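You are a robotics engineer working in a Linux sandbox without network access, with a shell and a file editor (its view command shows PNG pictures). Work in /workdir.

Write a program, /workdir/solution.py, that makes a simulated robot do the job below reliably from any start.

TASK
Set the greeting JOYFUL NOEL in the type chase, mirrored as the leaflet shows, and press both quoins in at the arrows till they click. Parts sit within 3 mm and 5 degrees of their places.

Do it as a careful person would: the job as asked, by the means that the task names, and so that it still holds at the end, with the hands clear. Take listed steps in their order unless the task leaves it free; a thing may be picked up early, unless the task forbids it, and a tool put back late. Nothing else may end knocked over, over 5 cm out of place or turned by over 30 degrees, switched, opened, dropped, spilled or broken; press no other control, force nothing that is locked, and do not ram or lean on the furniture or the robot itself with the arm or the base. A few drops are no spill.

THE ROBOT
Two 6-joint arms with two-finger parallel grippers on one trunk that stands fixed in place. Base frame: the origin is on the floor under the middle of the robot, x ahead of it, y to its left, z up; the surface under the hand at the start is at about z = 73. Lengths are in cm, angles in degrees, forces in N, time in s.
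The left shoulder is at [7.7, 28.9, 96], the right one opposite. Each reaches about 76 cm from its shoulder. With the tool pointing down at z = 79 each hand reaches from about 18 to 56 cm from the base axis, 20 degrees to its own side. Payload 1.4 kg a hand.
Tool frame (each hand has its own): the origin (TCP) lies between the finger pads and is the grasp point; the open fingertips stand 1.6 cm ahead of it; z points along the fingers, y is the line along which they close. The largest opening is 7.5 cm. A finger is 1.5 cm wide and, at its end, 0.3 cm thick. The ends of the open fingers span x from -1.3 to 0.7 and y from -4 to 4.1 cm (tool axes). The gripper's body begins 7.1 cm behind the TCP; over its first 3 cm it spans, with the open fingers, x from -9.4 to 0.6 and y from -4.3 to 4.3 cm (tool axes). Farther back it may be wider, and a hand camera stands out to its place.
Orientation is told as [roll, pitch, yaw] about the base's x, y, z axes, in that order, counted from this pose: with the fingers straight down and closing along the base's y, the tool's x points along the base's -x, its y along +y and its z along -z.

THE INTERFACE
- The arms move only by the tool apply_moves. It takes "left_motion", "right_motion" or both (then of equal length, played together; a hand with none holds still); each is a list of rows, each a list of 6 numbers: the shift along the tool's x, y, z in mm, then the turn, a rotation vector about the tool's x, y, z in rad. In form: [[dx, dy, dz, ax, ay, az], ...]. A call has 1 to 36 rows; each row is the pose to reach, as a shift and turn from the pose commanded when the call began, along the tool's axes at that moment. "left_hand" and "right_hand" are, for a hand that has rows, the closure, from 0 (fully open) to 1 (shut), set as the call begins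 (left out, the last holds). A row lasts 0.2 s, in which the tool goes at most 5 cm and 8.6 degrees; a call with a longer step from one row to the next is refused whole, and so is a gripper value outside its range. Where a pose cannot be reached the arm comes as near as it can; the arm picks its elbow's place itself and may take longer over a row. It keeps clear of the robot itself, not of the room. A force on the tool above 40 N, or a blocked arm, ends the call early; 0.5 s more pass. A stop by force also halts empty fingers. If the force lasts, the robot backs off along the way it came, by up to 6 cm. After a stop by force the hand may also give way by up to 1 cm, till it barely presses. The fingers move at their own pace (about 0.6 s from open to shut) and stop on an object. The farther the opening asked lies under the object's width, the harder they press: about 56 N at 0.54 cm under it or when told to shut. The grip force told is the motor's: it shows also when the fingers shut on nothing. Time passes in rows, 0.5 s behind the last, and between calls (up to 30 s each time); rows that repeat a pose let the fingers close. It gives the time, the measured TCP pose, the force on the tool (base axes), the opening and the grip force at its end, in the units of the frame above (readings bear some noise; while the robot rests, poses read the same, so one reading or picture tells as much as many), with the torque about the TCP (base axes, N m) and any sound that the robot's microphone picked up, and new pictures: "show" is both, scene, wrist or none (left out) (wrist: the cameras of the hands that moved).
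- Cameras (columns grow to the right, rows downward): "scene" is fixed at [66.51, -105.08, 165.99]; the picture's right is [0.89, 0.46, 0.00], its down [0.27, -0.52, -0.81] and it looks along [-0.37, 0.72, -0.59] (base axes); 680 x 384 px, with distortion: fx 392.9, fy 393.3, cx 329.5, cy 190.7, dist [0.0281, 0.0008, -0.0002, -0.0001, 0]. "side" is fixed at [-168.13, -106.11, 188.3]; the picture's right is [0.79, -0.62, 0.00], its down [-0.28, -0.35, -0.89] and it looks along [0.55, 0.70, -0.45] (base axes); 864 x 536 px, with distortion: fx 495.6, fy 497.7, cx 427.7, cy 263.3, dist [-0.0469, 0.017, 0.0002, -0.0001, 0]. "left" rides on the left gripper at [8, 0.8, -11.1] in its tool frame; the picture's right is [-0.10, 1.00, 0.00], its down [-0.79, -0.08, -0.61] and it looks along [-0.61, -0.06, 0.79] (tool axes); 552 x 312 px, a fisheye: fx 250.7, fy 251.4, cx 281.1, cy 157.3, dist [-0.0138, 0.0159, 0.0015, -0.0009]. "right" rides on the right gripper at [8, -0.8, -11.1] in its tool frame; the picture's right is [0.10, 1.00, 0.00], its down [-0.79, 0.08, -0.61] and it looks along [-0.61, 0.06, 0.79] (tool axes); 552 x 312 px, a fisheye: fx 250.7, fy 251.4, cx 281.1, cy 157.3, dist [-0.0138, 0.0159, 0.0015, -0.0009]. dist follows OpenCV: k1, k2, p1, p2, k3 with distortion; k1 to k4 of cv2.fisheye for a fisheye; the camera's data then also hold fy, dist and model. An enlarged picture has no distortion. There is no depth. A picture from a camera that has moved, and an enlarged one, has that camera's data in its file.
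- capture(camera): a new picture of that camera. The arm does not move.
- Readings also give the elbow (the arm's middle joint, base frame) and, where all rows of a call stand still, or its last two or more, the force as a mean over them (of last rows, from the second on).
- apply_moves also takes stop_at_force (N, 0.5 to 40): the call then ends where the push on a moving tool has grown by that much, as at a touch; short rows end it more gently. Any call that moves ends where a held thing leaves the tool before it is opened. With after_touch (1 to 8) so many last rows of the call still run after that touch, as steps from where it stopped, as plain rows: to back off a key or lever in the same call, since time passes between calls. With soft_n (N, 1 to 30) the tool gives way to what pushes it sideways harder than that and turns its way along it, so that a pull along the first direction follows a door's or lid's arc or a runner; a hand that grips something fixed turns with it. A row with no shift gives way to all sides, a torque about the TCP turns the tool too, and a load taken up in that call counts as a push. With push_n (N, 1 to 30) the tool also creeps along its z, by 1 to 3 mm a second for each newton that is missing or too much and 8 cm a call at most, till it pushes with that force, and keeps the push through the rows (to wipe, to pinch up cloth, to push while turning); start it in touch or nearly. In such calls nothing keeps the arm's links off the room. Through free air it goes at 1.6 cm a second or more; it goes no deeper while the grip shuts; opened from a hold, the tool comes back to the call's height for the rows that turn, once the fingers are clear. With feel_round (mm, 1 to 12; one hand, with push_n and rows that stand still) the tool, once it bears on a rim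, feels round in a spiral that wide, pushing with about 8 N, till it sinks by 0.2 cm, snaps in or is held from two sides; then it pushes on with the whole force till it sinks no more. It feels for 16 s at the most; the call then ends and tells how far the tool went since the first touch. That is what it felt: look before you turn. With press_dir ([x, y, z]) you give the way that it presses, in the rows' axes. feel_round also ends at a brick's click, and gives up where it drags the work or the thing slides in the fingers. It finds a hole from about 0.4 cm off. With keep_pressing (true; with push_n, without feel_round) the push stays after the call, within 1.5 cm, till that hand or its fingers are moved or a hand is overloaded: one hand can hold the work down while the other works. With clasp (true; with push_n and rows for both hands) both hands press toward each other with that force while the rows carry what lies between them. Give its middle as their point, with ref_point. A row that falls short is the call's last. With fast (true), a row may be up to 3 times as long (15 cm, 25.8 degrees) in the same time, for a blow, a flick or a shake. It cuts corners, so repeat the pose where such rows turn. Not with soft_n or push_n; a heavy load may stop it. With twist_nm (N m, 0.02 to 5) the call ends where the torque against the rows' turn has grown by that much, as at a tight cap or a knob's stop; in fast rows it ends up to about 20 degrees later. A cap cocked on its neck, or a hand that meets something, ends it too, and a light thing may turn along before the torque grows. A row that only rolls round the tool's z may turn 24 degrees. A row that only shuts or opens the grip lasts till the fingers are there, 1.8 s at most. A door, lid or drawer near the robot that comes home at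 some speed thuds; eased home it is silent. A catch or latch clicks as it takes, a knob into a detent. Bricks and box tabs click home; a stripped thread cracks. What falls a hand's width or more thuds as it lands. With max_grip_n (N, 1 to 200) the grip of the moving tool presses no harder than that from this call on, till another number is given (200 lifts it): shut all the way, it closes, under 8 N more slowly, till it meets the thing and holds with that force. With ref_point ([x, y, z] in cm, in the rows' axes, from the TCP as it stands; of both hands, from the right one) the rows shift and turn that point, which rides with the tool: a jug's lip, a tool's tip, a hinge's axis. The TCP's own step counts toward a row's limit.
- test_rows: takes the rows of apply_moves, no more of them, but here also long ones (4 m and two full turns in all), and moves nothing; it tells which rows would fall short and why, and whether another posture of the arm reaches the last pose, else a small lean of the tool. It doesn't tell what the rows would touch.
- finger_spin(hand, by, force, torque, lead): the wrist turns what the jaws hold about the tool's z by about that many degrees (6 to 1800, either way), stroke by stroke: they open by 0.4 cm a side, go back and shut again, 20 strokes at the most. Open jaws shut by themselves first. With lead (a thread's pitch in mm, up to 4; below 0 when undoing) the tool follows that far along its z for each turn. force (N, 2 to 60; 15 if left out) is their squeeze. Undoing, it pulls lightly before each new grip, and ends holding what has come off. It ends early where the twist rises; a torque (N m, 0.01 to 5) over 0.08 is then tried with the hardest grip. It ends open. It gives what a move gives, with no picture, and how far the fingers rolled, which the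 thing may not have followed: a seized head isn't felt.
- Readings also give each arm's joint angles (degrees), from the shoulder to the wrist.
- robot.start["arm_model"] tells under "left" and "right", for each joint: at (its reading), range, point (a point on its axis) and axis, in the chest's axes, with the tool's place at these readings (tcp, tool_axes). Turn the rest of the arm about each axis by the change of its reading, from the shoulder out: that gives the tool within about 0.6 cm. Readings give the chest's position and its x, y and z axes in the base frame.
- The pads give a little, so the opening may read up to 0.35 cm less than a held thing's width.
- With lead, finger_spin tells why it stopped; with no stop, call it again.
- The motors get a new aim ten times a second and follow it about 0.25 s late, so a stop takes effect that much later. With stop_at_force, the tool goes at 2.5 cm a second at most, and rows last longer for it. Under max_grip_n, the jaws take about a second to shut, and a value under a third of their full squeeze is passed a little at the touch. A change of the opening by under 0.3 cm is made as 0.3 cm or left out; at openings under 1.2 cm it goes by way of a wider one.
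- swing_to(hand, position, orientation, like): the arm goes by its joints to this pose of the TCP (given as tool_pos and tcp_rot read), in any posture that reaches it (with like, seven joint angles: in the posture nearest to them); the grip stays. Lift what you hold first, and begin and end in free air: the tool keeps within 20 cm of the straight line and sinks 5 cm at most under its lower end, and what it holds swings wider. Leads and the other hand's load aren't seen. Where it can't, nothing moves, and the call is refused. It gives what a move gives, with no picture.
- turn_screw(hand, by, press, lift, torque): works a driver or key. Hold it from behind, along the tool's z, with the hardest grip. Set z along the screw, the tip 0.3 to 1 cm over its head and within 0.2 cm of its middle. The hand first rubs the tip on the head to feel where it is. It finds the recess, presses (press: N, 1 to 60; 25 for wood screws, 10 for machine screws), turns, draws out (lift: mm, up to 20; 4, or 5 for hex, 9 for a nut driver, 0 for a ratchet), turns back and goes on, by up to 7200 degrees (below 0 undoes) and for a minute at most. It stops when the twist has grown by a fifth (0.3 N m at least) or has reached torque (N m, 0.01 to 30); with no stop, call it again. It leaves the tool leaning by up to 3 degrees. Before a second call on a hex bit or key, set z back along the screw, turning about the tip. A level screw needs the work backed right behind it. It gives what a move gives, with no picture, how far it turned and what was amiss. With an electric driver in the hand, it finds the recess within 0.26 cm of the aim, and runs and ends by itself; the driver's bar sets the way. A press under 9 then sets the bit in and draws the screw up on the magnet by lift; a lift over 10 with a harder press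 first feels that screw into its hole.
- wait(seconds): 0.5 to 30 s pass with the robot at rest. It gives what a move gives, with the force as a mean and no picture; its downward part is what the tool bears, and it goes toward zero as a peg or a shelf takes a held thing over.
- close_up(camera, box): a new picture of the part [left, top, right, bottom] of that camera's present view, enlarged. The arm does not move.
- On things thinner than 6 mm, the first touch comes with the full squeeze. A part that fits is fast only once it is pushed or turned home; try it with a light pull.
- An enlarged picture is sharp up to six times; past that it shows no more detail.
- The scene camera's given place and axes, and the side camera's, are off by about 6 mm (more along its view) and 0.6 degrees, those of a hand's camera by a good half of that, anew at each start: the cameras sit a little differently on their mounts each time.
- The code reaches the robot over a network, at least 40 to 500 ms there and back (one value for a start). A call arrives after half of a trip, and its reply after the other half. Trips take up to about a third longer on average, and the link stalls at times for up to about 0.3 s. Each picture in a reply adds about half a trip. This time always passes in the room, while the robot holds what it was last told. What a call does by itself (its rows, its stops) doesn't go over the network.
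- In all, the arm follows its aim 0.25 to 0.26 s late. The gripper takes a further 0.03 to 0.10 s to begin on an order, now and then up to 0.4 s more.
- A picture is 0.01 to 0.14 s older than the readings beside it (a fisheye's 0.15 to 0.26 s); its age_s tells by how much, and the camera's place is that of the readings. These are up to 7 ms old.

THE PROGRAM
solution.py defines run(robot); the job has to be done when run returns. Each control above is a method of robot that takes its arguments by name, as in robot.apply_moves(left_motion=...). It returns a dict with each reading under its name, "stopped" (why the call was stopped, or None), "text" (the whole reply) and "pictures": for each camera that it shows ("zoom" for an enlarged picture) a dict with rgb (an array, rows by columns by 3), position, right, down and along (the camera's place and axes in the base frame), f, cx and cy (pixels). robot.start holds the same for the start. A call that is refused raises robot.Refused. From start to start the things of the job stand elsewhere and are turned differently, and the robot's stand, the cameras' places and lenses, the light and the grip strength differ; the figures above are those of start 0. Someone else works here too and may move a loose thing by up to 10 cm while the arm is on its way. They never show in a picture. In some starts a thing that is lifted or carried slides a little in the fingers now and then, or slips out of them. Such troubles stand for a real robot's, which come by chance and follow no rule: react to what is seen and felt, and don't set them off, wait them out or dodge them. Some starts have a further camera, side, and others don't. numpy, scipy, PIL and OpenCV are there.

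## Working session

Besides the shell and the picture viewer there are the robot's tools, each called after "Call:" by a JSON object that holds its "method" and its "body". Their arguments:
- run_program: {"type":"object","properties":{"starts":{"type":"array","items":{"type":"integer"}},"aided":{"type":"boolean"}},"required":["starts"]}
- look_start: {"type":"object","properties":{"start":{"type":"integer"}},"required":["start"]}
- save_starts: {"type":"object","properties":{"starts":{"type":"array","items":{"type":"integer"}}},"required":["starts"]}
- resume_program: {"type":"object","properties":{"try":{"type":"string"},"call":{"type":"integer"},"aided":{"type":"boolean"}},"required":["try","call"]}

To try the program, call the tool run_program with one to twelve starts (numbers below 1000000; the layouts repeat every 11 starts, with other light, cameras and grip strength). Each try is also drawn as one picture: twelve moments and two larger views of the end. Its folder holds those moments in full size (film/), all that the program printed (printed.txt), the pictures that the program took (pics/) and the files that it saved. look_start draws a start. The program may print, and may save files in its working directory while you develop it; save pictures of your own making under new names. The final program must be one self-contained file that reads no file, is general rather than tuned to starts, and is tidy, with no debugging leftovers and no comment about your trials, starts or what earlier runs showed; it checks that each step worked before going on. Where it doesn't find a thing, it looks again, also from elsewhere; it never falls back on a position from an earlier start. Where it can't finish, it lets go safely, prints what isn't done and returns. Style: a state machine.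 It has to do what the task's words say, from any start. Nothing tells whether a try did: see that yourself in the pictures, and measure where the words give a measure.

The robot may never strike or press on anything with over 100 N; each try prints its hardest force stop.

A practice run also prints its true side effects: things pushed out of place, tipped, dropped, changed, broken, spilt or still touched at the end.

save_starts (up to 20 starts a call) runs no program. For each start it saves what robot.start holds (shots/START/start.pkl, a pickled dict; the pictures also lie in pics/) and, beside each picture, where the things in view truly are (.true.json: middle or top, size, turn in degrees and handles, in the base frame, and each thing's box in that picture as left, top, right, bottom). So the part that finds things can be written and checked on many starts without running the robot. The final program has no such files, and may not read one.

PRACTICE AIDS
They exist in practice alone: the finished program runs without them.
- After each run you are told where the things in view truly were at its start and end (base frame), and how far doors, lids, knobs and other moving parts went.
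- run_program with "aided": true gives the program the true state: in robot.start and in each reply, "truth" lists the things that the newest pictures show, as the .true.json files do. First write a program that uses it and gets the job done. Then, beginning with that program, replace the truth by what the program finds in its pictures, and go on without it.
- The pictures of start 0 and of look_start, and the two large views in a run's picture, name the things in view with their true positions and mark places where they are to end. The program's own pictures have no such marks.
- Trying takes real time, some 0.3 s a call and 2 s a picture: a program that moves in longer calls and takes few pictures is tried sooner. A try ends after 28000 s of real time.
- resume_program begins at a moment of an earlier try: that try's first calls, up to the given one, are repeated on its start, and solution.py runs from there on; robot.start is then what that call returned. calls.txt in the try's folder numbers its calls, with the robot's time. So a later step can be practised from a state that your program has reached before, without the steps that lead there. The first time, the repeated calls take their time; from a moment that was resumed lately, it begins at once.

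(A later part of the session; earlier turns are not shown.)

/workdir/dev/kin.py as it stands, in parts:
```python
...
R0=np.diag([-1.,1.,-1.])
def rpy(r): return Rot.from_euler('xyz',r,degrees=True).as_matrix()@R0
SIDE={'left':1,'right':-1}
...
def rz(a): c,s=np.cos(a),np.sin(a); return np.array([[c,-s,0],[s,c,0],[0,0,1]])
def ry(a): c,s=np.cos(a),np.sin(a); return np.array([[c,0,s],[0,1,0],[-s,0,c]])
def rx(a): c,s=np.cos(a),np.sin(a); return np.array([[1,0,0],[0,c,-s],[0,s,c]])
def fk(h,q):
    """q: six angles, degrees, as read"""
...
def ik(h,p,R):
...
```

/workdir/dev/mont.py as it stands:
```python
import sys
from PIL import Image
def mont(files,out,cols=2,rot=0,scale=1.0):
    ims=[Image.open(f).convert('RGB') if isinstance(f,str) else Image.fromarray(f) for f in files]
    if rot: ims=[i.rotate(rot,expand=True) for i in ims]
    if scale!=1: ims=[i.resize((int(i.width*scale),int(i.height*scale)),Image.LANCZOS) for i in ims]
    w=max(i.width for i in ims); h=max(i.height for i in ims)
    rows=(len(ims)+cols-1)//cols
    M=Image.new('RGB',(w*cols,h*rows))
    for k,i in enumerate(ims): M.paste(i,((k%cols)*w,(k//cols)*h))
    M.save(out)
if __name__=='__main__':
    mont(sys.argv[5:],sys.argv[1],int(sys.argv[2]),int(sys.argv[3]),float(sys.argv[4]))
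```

```bash
cd /workdir/runs/006_start4; ls . | head -20; python3 /workdir/dev/mont.py /workdir/dev/m.png 2 0 1 g_0_0.png g_0_1.png g_90_0.png g_-90_0.65.png; python3 -c "
import sys; sys.path.insert(0,'/workdir/dev')
from kin import *
print(ik('right',[45,-50,95],rpy([0,0,0])), ik('right',[44.86,-50.34,95.06],rpy([-2.5,-4.4,0.1])))
"
```

```text
calls.txt
film
film.png
g_-90_0.65.png
g_0_0.png
g_0_1.png
g_90_0.65.png
g_90_0.png
pics
printed.txt
solution.py
(array([-24.74164406,  56.57399654,  27.52437975,  95.90162371,
        90.        , -24.74164406]), np.float64(51.25226301333664)) (array([-25.04210458,  45.84392384,  46.61471903,  82.49747039,
        90.39663657, -25.06351884]), np.float64(49.51787238775161))
```

View /workdir/dev/m.png

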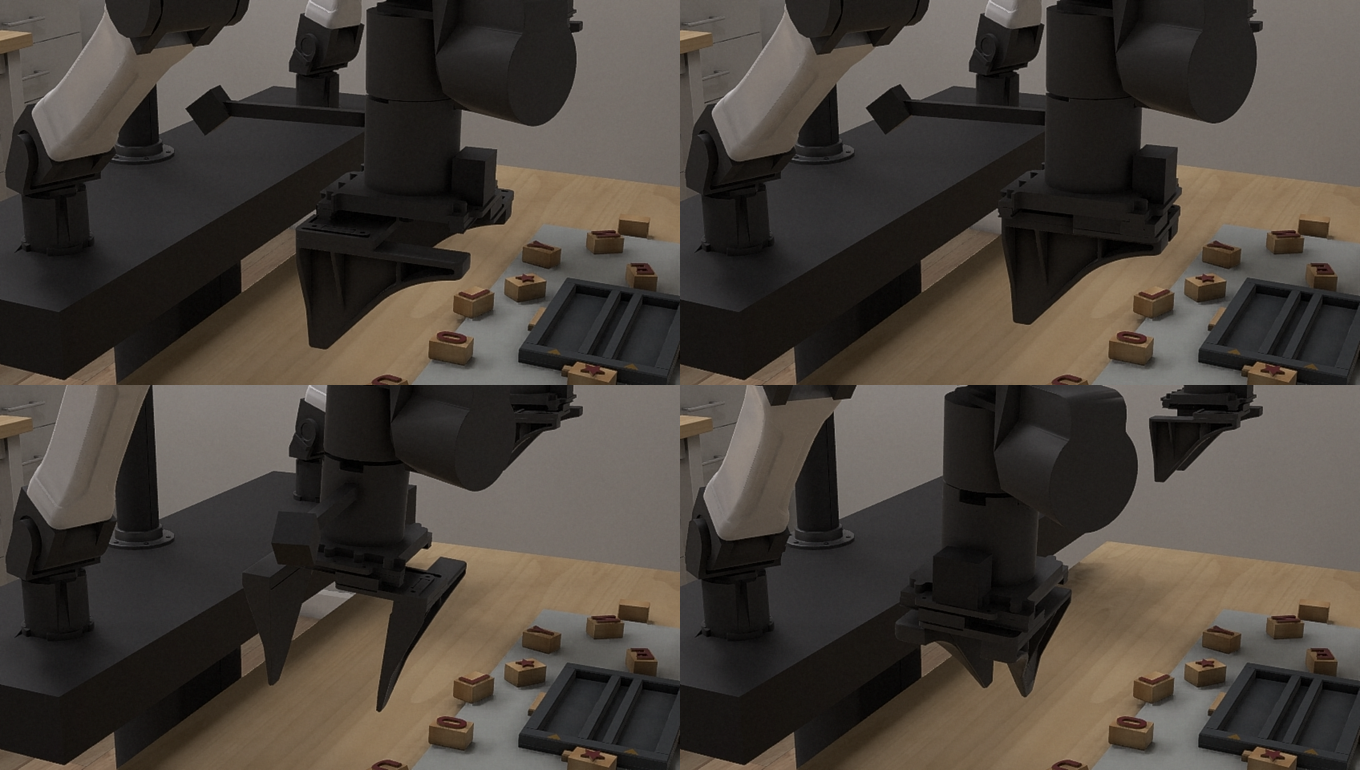

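```bash
cd /workdir
cat > dev/base.py <<'EOF'
import pickle
class Arm:
    def __init__(s,robot,h):
        s.r=robot; s.h=h; st=robot.start; s.o=st
        s.p=np.array(st[h+'_tool_pos'],float); s.R=rpy(st[h+'_tcp_rot'])
    def send(s,poses,**k):
        while poses:
            part,poses=poses[:36],poses[36:]
            rows=[list(np.r_[s.R.T@(p-s.p)*10,Rot.from_matrix(s.R.T@R).as_rotvec()]) for p,R in part]
            s.o=s.r.apply_moves(**{s.h+'_motion':rows},**k)
            s.p,s.R=part[-1]
            if s.o['stopped'] or 'out of reach' in s.o['text']: print('!!',s.o['text'])
        return s.o
    def line(s,p,R,n=None,**k):
        p=np.array(p,float); rv=Rot.from_matrix(s.R.T@R).as_rotvec()
        n=n or int(max(1,np.ceil(np.linalg.norm(p-s.p)/3.5),np.ceil(np.degrees(np.linalg.norm(rv))/7)))
        return s.send([(s.p+(p-s.p)*t,s.R@Rot.from_rotvec(rv*t).as_matrix()) for t in np.arange(1,n+1)/n],**k)
    def joint(s,p,R,**k):
        q0=ik(s.h,s.p,s.R)[0]; q1=ik(s.h,p,R)[0]
        for n in range(1,200):
            P=[fk(s.h,q0+(q1-q0)*t) for t in np.arange(n+1)/n]
            if all(np.linalg.norm(a[0]-b[0])<4 and Rot.from_matrix(a[1].T@b[1]).magnitude()<0.13 for a,b in zip(P,P[1:])): break
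        return s.send(P[1:],**k)
    def read(s): return np.array(s.o[s.h+'_tool_pos']),rpy(s.o[s.h+'_tcp_rot'])
LO=np.array([-140,-80,30,-80,10,-110]); HI=np.array([165,110,165,80,170,110])
def ok(h,p,R):
    q,d=ik(h,p,R); return d<51.1 and (q>LO).all() and (q<HI).all()
def tool(yaw,pitch,roll=0): return rz(np.radians(yaw))@ry(-np.radians(pitch))@rx(np.radians(roll))@R0
EOF
cat > dev/e1.py <<'EOF'
def run(robot):
    rng=np.random.default_rng(1)
    T=[t for t in robot.start['truth'] if 'chase' in t['name']] if isinstance(robot.start['truth'],list) else print(robot.start['truth'])
    C=np.array(T[0]['centre']) if T else np.array([54.7,0,74.7])
    log=[]; A={h:Arm(robot,h) for h in SIDE}
    for h in SIDE: A[h].joint([28,45*SIDE[h],95],tool(0,0))
    for h in SIDE:
        a=A[h]; n=0
        while n<22:
            R=tool(rng.uniform(-120,120),rng.uniform(-25,45),rng.uniform(-12,12))
            an=np.radians(rng.uniform(8,35)); d=R@np.array([-np.sin(an),rng.uniform(-.25,.25),np.cos(an)]); d/=np.linalg.norm(d)
            cam=C-d*rng.uniform(19,30); p=cam-R@[8,0,-11.1]
            if p[2]<83 or cam[2]<86 or not ok(h,p,R) or p[0]>60 or p[0]<28: continue
            q0=ik(h,a.p,a.R)[0]; q1=ik(h,p,R)[0]
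            pts=np.array([[0,0,1.6],[9,0,-10],[-9,4,-6],[-9,-4,-6]])
            W=np.array([P[0]+pts@P[1].T for P in [fk(h,q0+(q1-q0)*t) for t in np.linspace(0,1,15)]])
            if W[...,2].min()<80 or W[...,0].max()>68: continue
            n+=1
            o=a.joint(p,R); 
            z=robot.close_up(camera=h,box=[141,0,421,240])
            log.append(dict(h=h,cmd=(a.p,a.R),o={k:v for k,v in z.items() if k not in('pictures','truth')},mv={k:v for k,v in o.items() if k not in('pictures','truth')},pic=z['pictures']['zoom'],C=C))
        a.line(a.p+[-3,0,3],a.R)
        a.joint([28,45*SIDE[h],95],tool(0,0))
    pickle.dump(log,open('log.pkl','wb'))
EOF
cat > dev/mk.sh <<'EOF'
#!/bin/bash
cd /workdir; (sed '/^if __name__/,$d' dev/kin.py; cat dev/base.py dev/$1) > solution.py
EOF
chmod +x dev/mk.sh; dev/mk.sh e1.py
```

```text
(no output)
```

Call:
{"method": "run_program", "body": {"starts": [0,3,4,7], "aided": true}}

```text
start 0: the program ran to its end; ended at 140 s after 94 calls; force stops 0; side effects: none; picture: runs/007_start0/film.png
truly, at the start (base frame, cm): letter j type block middle [55.9, 11.5, 75.1], turned 15.0 degrees; letter o type block middle [66.3, -7.5, 75.1], turned -19.0 degrees; letter y type block middle [44.9, 13.9, 75.1], turned -12.0 degrees; letter f type block middle [39.0, -23.2, 74.9], turned -116.0 degrees; letter u type block middle [52.2, -22.5, 75.1], turned -54.0 degrees; letter l type block middle [65.5, 16.6, 75.1], turned 4.0 degrees; star type block middle [64.1, -22.3, 75.1], turned -122.0 degrees; letter n type block middle [38.8, 8.2, 74.8], turned 98.0 degrees; letter o type block middle [65.5, 1.5, 75.1], turned 7.0 degrees; letter e type block middle [43.9, 0.2, 75.1], turned 120.0 degrees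; letter l type block middle [44.6, -30.1, 75.1], turned 0.0 degrees; star type block middle [42.3, -5.4, 75.1], turned -138.0 degrees; ornament rule middle [56.7, 24.5, 75.1], turned -22.0 degrees; brass quoin middle [58.1, -27.9, 74.7], turned 53.0 degrees; brass quoin middle [65.3, -34.1, 74.7], turned -22.0 degrees; type chase middle [54.7, -7.0, 74.7], turned -90.0 degrees
truly, at the end (base frame, cm): letter j type block middle [55.9, 11.5, 75.1], turned 15.0 degrees; letter o type block middle [66.3, -7.5, 75.1], turned -19.0 degrees; letter y type block middle [44.9, 13.9, 75.1], turned -12.0 degrees; letter f type block middle [39.0, -23.2, 74.9], turned -116.0 degrees; letter u type block middle [52.2, -22.5, 75.1], turned -54.0 degrees; letter l type block middle [65.5, 16.6, 75.1], turned 4.0 degrees; star type block middle [64.1, -22.3, 75.1], turned -122.0 degrees; letter n type block middle [38.8, 8.2, 74.8], turned 98.0 degrees; letter o type block middle [65.5, 1.5, 75.1], turned 7.0 degrees; letter e type block middle [43.9, 0.2, 75.1], turned 120.0 degrees; letter l type block middle [44.6, -30.1, 75.1], turned 0.0 degrees; star type block middle [42.3, -5.4, 75.1], turned -138.0 degrees; ornament rule middle [56.7, 24.5, 75.1], turned -22.0 degrees; brass quoin middle [58.1, -27.9, 74.7], turned 53.0 degrees; brass quoin middle [65.3, -34.1, 74.7], turned -22.0 degrees

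start 3: the program ran to its end; ended at 137 s after 94 calls; force stops 0; side effects: none; picture: runs/007_start3/film.png
truly, at the start (base frame, cm): letter j type block middle [47.1, 23.8, 75.1], turned -82.0 degrees; letter o type block middle [49.0, -18.9, 75.1], turned 30.0 degrees; letter y type block middle [43.0, 11.4, 75.1], turned -9.0 degrees; letter f type block middle [48.6, -25.1, 75.1], turned -71.0 degrees; letter u type block middle [66.2, -2.9, 75.1], turned 36.0 degrees; letter l type block middle [65.1, 26.8, 75.1], turned -176.0 degrees; star type block middle [43.3, -8.2, 75.1], turned -43.0 degrees; letter n type block middle [40.0, 30.4, 75.1], turned 111.0 degrees; letter o type block middle [41.9, -25.1, 75.1], turned 48.0 degrees; letter e type block middle [43.0, 3.2, 75.1], turned -31.0 degrees; letter l type block middle [58.5, -27.8, 75.1], turned 104.0 degrees; star type block middle [47.6, 35.7, 74.9], turned 168.0 degrees; ornament rule middle [60.7, 25.5, 75.1], turned -90.0 degrees; brass quoin middle [66.0, -13.7, 74.7], turned 58.0 degrees; brass quoin middle [64.0, -27.5, 74.7], turned 170.0 degrees; type chase middle [54.7, 3.0, 74.7], turned -90.0 degrees
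truly, at the end (base frame, cm): letter j type block middle [47.1, 23.8, 75.1], turned -82.0 degrees; letter o type block middle [49.0, -18.9, 75.1], turned 30.0 degrees; letter y type block middle [43.0, 11.4, 75.1], turned -9.0 degrees; letter f type block middle [48.6, -25.1, 75.1], turned -71.0 degrees; letter u type block middle [66.2, -2.9, 75.1], turned 36.0 degrees; letter l type block middle [65.1, 26.8, 75.1], turned -176.0 degrees; star type block middle [43.3, -8.2, 75.1], turned -43.0 degrees; letter n type block middle [40.0, 30.4, 75.1], turned 111.0 degrees; letter o type block middle [41.9, -25.1, 75.1], turned 48.0 degrees; letter e type block middle [43.0, 3.2, 75.1], turned -31.0 degrees; letter l type block middle [58.5, -27.8, 75.1], turned 104.0 degrees; star type block middle [47.6, 35.7, 74.9], turned 168.0 degrees; ornament rule middle [60.7, 25.5, 75.1], turned -90.0 degrees; brass quoin middle [66.0, -13.7, 74.7], turned 58.0 degrees; brass quoin middle [64.0, -27.5, 74.7], turned 170.0 degrees

start 4: the program ran to its end; ended at 125 s after 94 calls; force stops 0; side effects: none; picture: runs/007_start4/film.png
truly, at the start (base frame, cm): letter j type block middle [51.0, 32.7, 74.3], turned 95.0 degrees; letter o type block middle [41.3, -14.1, 75.1], turned 90.0 degrees; letter y type block middle [43.0, 15.4, 75.1], turned 73.0 degrees; letter f type block middle [66.0, -21.4, 75.1], turned -157.0 degrees; letter u type block middle [38.9, -25.1, 74.9], turned -125.0 degrees; letter l type block middle [65.7, -4.8, 75.1], turned -144.0 degrees; star type block middle [55.4, -15.2, 75.1], turned -96.0 degrees; letter n type block middle [49.1, 23.1, 75.1], turned -56.0 degrees; letter o type block middle [43.1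, -31.4, 75.1], turned 127.0 degrees; letter e type block middle [55.2, 13.0, 75.1], turned 23.0 degrees; letter l type block middle [39.9, -2.1, 75.1], turned -21.0 degrees; star type block middle [43.9, 4.4, 75.1], turned -40.0 degrees; ornament rule middle [60.7, 20.5, 75.1], turned -90.0 degrees; brass quoin middle [57.8, -23.0, 74.7], turned 148.0 degrees; brass quoin middle [58.1, -33.6, 74.7], turned -74.0 degrees; type chase middle [54.7, -2.0, 74.7], turned -90.0 degrees
truly, at the end (base frame, cm): letter j type block middle [51.0, 32.7, 74.3], turned 95.0 degrees; letter o type block middle [41.3, -14.1, 75.1], turned 90.0 degrees; letter y type block middle [43.0, 15.4, 75.1], turned 73.0 degrees; letter f type block middle [66.0, -21.4, 75.1], turned -157.0 degrees; letter u type block middle [38.9, -25.1, 74.9], turned -125.0 degrees; letter l type block middle [65.7, -4.8, 75.1], turned -144.0 degrees; star type block middle [55.4, -15.2, 75.1], turned -96.0 degrees; letter n type block middle [49.1, 23.1, 75.1], turned -56.0 degrees; letter o type block middle [43.1, -31.4, 75.1], turned 127.0 degrees; letter e type block middle [55.2, 13.0, 75.1], turned 23.0 degrees; letter l type block middle [39.9, -2.1, 75.1], turned -21.0 degrees; star type block middle [43.9, 4.4, 75.1], turned -40.0 degrees; ornament rule middle [60.7, 20.5, 75.1], turned -90.0 degrees; brass quoin middle [57.8, -23.0, 74.7], turned 148.0 degrees; brass quoin middle [58.1, -33.6, 74.7], turned -74.0 degrees

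start 7: the program ran to its end; ended at 124 s after 94 calls; force stops 0; side effects: none; picture: runs/007_start7/film.png
truly, at the start (base frame, cm): letter j type block middle [44.9, 41.6, 74.7], turned 38.0 degrees; letter o type block middle [41.5, -25.2, 74.7], turned -130.0 degrees; letter y type block middle [36.8, 20.3, 74.3], turned 153.0 degrees; letter f type block middle [39.8, 6.2, 75.1], turned 71.0 degrees; letter u type block middle [58.3, -25.9, 74.5], turned 75.0 degrees; letter l type block middle [56.2, 27.2, 75.1], turned -36.0 degrees; star type block middle [65.3, -25.1, 74.8], turned -30.0 degrees; letter n type block middle [54.0, 21.4, 75.1], turned 104.0 degrees; letter o type block middle [65.6, 4.7, 75.1], turned 61.0 degrees; letter e type block middle [46.2, 28.4, 75.1], turned 154.0 degrees; letter l type block middle [42.9, -17.0, 75.1], turned -162.0 degrees; star type block middle [53.3, 39.0, 75.1], turned 83.0 degrees; ornament rule middle [65.0, 38.1, 75.1], turned 125.0 degrees; brass quoin middle [61.8, -8.7, 74.7], turned 125.0 degrees; brass quoin middle [68.6, -19.0, 74.7], turned -17.0 degrees; type chase middle [54.7, 8.0, 74.7], turned -90.0 degrees
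truly, at the end (base frame, cm): letter j type block middle [44.9, 41.6, 74.7], turned 38.0 degrees; letter o type block middle [41.5, -25.2, 74.7], turned -130.0 degrees; letter y type block middle [36.8, 20.3, 74.3], turned 153.0 degrees; letter f type block middle [39.8, 6.2, 75.1], turned 71.0 degrees; letter u type block middle [58.3, -25.9, 74.5], turned 75.0 degrees; letter l type block middle [56.2, 27.2, 75.1], turned -36.0 degrees; star type block middle [65.3, -25.1, 74.8], turned -30.0 degrees; letter n type block middle [54.0, 21.4, 75.1], turned 104.0 degrees; letter o type block middle [65.6, 4.7, 75.1], turned 61.0 degrees; letter e type block middle [46.2, 28.4, 75.1], turned 154.0 degrees; letter l type block middle [42.9, -17.0, 75.1], turned -162.0 degrees; star type block middle [53.3, 39.0, 75.1], turned 83.0 degrees; ornament rule middle [65.0, 38.1, 75.1], turned 125.0 degrees; brass quoin middle [61.8, -8.7, 74.7], turned 125.0 degrees; brass quoin middle [68.6, -19.0, 74.7], turned -17.0 degrees
```

```bash
ls /workdir/runs
```

```text
002_start1
003_start0
004_start0
005_start0
006_start4
007_start0
007_start3
007_start4
007_start7
```

```bash
cd /workdir; grep -c '!!' runs/007_start*/printed.txt; cat > dev/v1.py <<'EOF'
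import sys,pickle,cv2; sys.path.insert(0,'/workdir/dev')
from kin import *; from mont import mont
log=pickle.load(open('runs/007_start3/log.pkl','rb'))
ims=[]
for e in log[0:3]+log[22:25]:
    p=e['pic']; im=np.clip(p['rgb']*1.8,0,255).astype(np.uint8); print(p['f'],p['cx'],p['cy'],p['rgb'].shape,np.round(e['cmd'][0]-e['o'][e['h']+'_tool_pos'],2),np.round(np.array(e['mv'][e['h']+'_tool_pos'])-e['o'][e['h']+'_tool_pos'],2))
    P=e['C']+np.array([[7.05,10.3,.8],[7.05,-10.3,.8],[-7.05,-10.3,.8],[-7.05,10.3,.8]])-p['position']
    z=P@p['along']; uv=np.c_[P@p['right']/z*p['f']+p['cx'],P@p['down']/z*p['f']+p['cy']]
    cv2.polylines(im,[uv.astype(np.int32)],True,(0,255,0),1); ims.append(im)
mont(ims,'dev/m.png',3,0,0.9)
EOF
python3 dev/v1.py
```

```text
runs/007_start0/printed.txt:0
runs/007_start3/printed.txt:0
runs/007_start4/printed.txt:0
runs/007_start7/printed.txt:0Traceback (most recent call last):
  File "/workdir/dev/v1.py", line 6, in <module>
    p=e['pic']; im=np.clip(p['rgb']*1.8,0,255).astype(np.uint8); print(p['f'],p['cx'],p['cy'],p['rgb'].shape,np.round(e['cmd'][0]-e['o'][e['h']+'_tool_pos'],2),np.round(np.array(e['mv'][e['h']+'_tool_pos'])-e['o'][e['h']+'_tool_pos'],2))
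                                                                                                                                  ~~~~~~^^^^^^^^^^^^^^^^^^^^
KeyError: 'left_tool_pos'
```

View /workdir/dev/m.png

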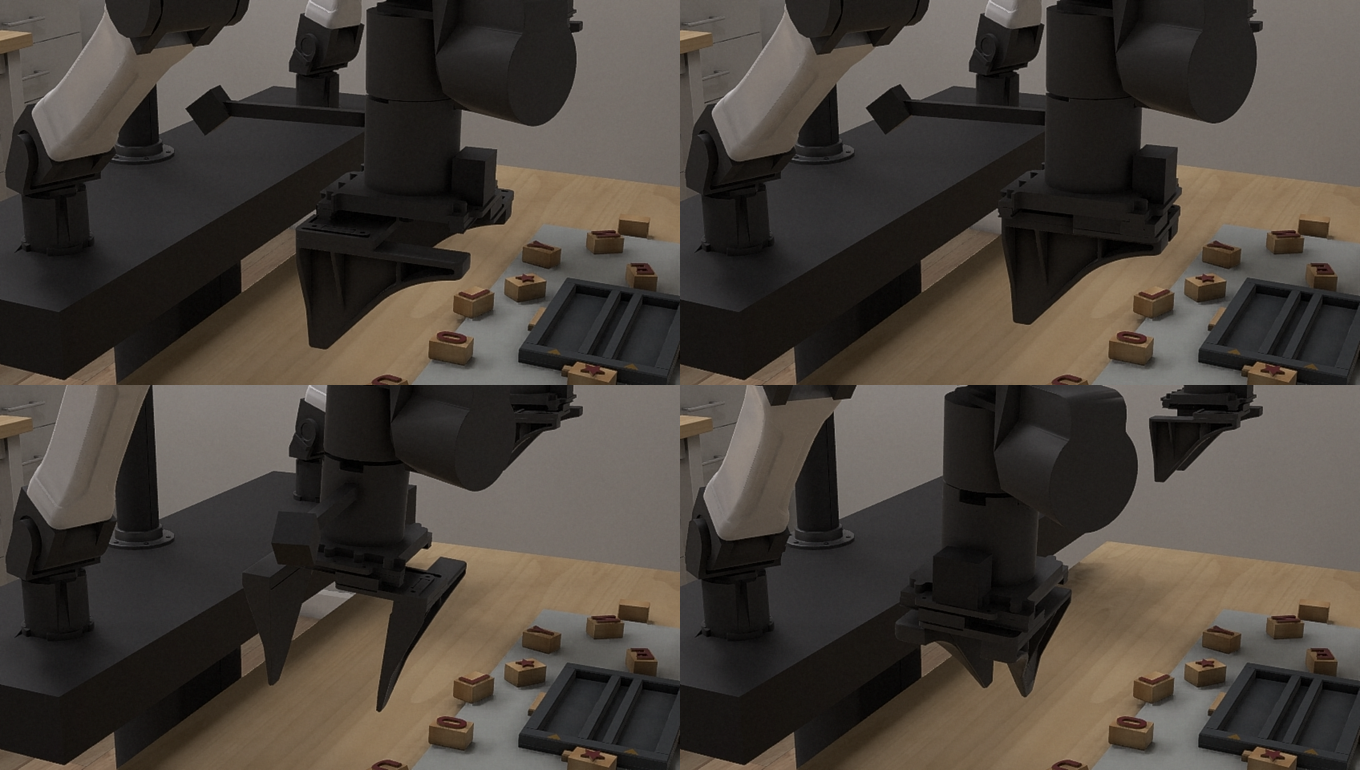

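```bash
cd /workdir; rm dev/m.png; sed -i "s/,np.round(e\['cmd'\].*$/,np.round(e['cmd'][0]-e['mv'][e['h']+'_tool_pos'],2))/" dev/v1.py; python3 dev/v1.py
```

```text
371.5 276.0 358.8 (552, 552, 3) [ 0.08  0.11 -0.38]
371.5 276.0 358.8 (552, 552, 3) [-0.07  0.08 -0.23]
371.5 276.0 358.8 (552, 552, 3) [ 0.14 -0.29  0.04]
371.5 276.0 358.8 (552, 552, 3) [ 0.18  0.08 -0.29]
371.5 276.0 358.8 (552, 552, 3) [ 0.05 -0.18  0.3 ]
371.5 276.0 358.8 (552, 552, 3) [0.04 0.11 0.38]
```

View /workdir/dev/m.png

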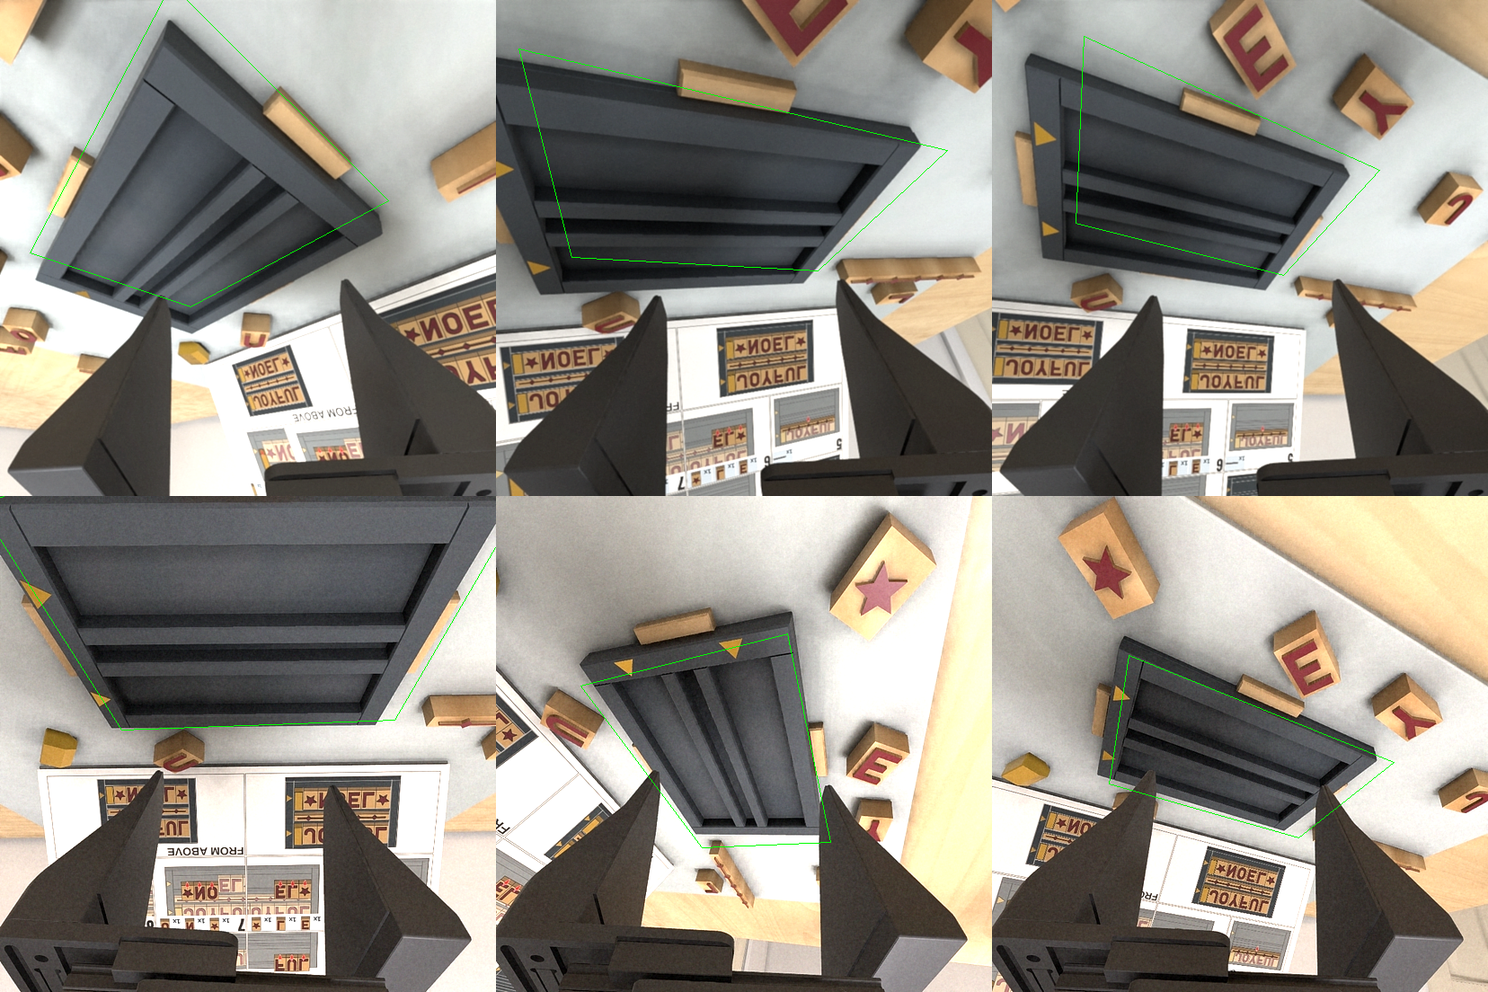

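```bash
cd /workdir; cat > dev/e2.py <<'EOF'
import cv2
def boxat(h,pic,P,half):
    d=np.array(P,float)-pic['position']; v=np.array([d@pic['right'],d@pic['down'],d@pic['along']])
    uv=cv2.fisheye.projectPoints(v.reshape(1,1,3),np.zeros(3),np.zeros(3),np.array([[pic['f'],0,pic['cx']],[0,pic['fy'],pic['cy']],[0,0,1]]),np.array(pic['dist']))[0].ravel()
    return [int(max(0,uv[0]-half)),int(max(0,uv[1]-half)),int(min(552,uv[0]+half)),int(min(312,uv[1]+half))]
def run(robot):
    log=[]; h='right'; a=Arm(robot,h)
    def snap(box,tag):
        z=robot.close_up(camera=h,box=box); log.append(dict(h=h,tag=tag,mv={k:v for k,v in a.o.items() if k not in('pictures','truth')},pic=z['pictures']['zoom']))
    for k,(p,R) in enumerate([([54,-8,80],tool(90,8)),([56,-12,80],tool(0,28)),([53,-14,81],tool(45,12))]):
        print(ok(h,np.array(p),R))
        a.joint(np.array(p)+[-1,0,4],R); o=a.line(p,R,show='wrist'); pic=o['pictures'][h]
        snap([141,0,421,240],f'w{k}')
        for P in ([[50,-15.5,75],[54.7,-15.5,75],[59.5,-15.5,75]] if k==0 else [[49,-15.5,75],[54.7,-15.5,75],[60,-15.5,75]]):
            snap(boxat(h,pic,P,50),f'z{k}')
        a.line(a.p+[-1,0,4],a.R)
    a.joint([50,-38,82],tool(-20,5))
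    for g in (0,0.3,0.55,0.8,1):
        a.line(a.p,a.R,n=4,right_hand=g)
        snap([200,60,370,230],f'f{g}')
    pickle.dump(log,open('log.pkl','wb'))
EOF
dev/mk.sh e2.py
```

```text
(no output)
```

Call:
{"method": "run_program", "body": {"starts": [5]}}

```text
start 5: the program ran to its end; ended at 28 s after 32 calls; force stops 0; side effects: none; picture: runs/008_start5/film.png
truly, at the start (base frame, cm): letter j type block middle [40.6, 14.1, 75.1], turned -154.0 degrees; letter o type block middle [40.8, -29.2, 75.1], turned -5.0 degrees; letter y type block middle [41.9, -1.0, 75.1], turned -34.0 degrees; letter f type block middle [39.9, -13.0, 75.1], turned 58.0 degrees; letter u type block middle [67.2, -29.4, 75.1], turned -4.0 degrees; letter l type block middle [41.6, -21.5, 75.1], turned 82.0 degrees; star type block middle [55.6, -36.2, 75.1], turned -77.0 degrees; letter n type block middle [40.4, 22.1, 75.1], turned -177.0 degrees; letter o type block middle [40.2, -36.7, 75.1], turned -96.0 degrees; letter e type block middle [42.8, 5.8, 75.1], turned 13.0 degrees; letter l type block middle [67.5, -36.5, 75.1], turned 148.0 degrees; star type block middle [52.2, 23.1, 75.1], turned -86.0 degrees; ornament rule middle [62.6, 13.5, 75.1], turned 62.0 degrees; brass quoin middle [65.0, -21.7, 74.7], turned 165.0 degrees; brass quoin middle [60.6, -39.8, 74.4], turned -90.0 degrees; type chase middle [54.7, -7.0, 74.7], turned -90.0 degrees
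truly, at the end (base frame, cm): letter j type block middle [40.6, 14.1, 75.1], turned -154.0 degrees; letter o type block middle [40.8, -29.2, 75.1], turned -5.0 degrees; letter y type block middle [41.9, -1.0, 75.1], turned -34.0 degrees; letter f type block middle [39.9, -13.0, 75.1], turned 58.0 degrees; letter u type block middle [67.2, -29.4, 75.1], turned -4.0 degrees; letter l type block middle [41.6, -21.5, 75.1], turned 82.0 degrees; star type block middle [55.6, -36.2, 75.1], turned -77.0 degrees; letter n type block middle [40.4, 22.1, 75.1], turned -177.0 degrees; letter o type block middle [40.2, -36.7, 75.1], turned -96.0 degrees; letter e type block middle [42.8, 5.8, 75.1], turned 13.0 degrees; letter l type block middle [67.5, -36.5, 75.1], turned 148.0 degrees; star type block middle [52.2, 23.1, 75.1], turned -86.0 degrees; ornament rule middle [62.6, 13.5, 75.1], turned 62.0 degrees; brass quoin middle [65.0, -21.7, 74.7], turned 165.0 degrees; brass quoin middle [60.6, -39.8, 74.4], turned -90.0 degrees; type chase middle [54.7, -7.0, 74.7], turned -90.0 degrees
False
!! time: 5.0
left_tool_pos: [32.61, 7.61, 95.69]
left_tcp_rot: [-0.7, -0.4, -0.1]
left_force: [-0.1, 1.0, 0.4]
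left_torque: [0.0, 0.01, -0.01]
left_grip_width: 7.5
left_grip_force: 0.0
left_joint angles: [35.7, 23.9, 0.0, 80.7, 74.6, 89.7, 35.6]
left_elbow: [16.3, 22.59, 120.1]
right_tool_pos: [53.93, -7.76, 82.0]
right_tcp_rot: [-1.8, -8.7, 90.3]
right_force: [-4.4, -2.6, 0.3]
right_torque: [0.03, -0.06, 0.0]
right_grip_width: 7.5
right_grip_force: 0.1
right_joint angles: [26.9, 74.2, 0.0, 22.0, 78.2, 83.0, -62.9]
right_elbow: [30.4, -17.61, 103.19]
right hand out of reach, approached as far as the arm can: row 2 (row 2: the arm can't take that pose from this posture; short by 1.1 cm and 0.0 degrees)
right joints allow a turn about the tool's z of: [0.0, -50.0]
chest position: [0.01, 0.01, 96.0]
chest axes: [[1.0, 0.0, 0.0], [0.0, 1.0, 0.0], [0.0, 0.0, 1.0]]
True
True
```

```bash
cd /workdir; rm -f dev/m.png; cat runs/008_start5/printed.txt | head; python3 - <<'EOF'
import sys,pickle; sys.path.insert(0,'/workdir/dev')
import numpy as np
from mont import mont
log=pickle.load(open('runs/008_start5/log.pkl','rb'))
print([(e['tag'],e['pic']['f'],e['mv']['right_grip_width']) for e in log])
g=lambda e,k:(np.clip(e['pic']['rgb']*k/255,0,1)**0.8*255).astype(np.uint8)
mont([g(log[i],2.5) for i in (1,2,3,5,6,7)],'dev/m.png',3,180,0.9)
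EOF
```

```text
False
!! time: 5.0
left_tool_pos: [32.61, 7.61, 95.69]
left_tcp_rot: [-0.7, -0.4, -0.1]
left_force: [-0.1, 1.0, 0.4]
left_torque: [0.0, 0.01, -0.01]
left_grip_width: 7.5
left_grip_force: 0.0
left_joint angles: [35.7, 23.9, 0.0, 80.7, 74.6, 89.7, 35.6]
left_elbow: [16.3, 22.59, 120.1]
[('w0', 371.5, 7.5), ('z0', 1017.9, 7.5), ('z0', 1174.1, 7.5), ('z0', 1055.0, 7.5), ('w1', 371.5, 7.5), ('z1', 1107.3, 7.5), ('z1', 1036.6, 7.5), ('z1', 1223.8, 7.5), ('w2', 371.5, 7.5), ('z2', 1152.6, 7.5), ('z2', 1171.5, 7.5), ('z2', 1165.2, 7.5), ('f0', 738.5, 7.5), ('f0.3', 738.5, 5.3), ('f0.55', 738.5, 3.41), ('f0.8', 738.5, 1.49), ('f1', 738.5, 0.0)]
```

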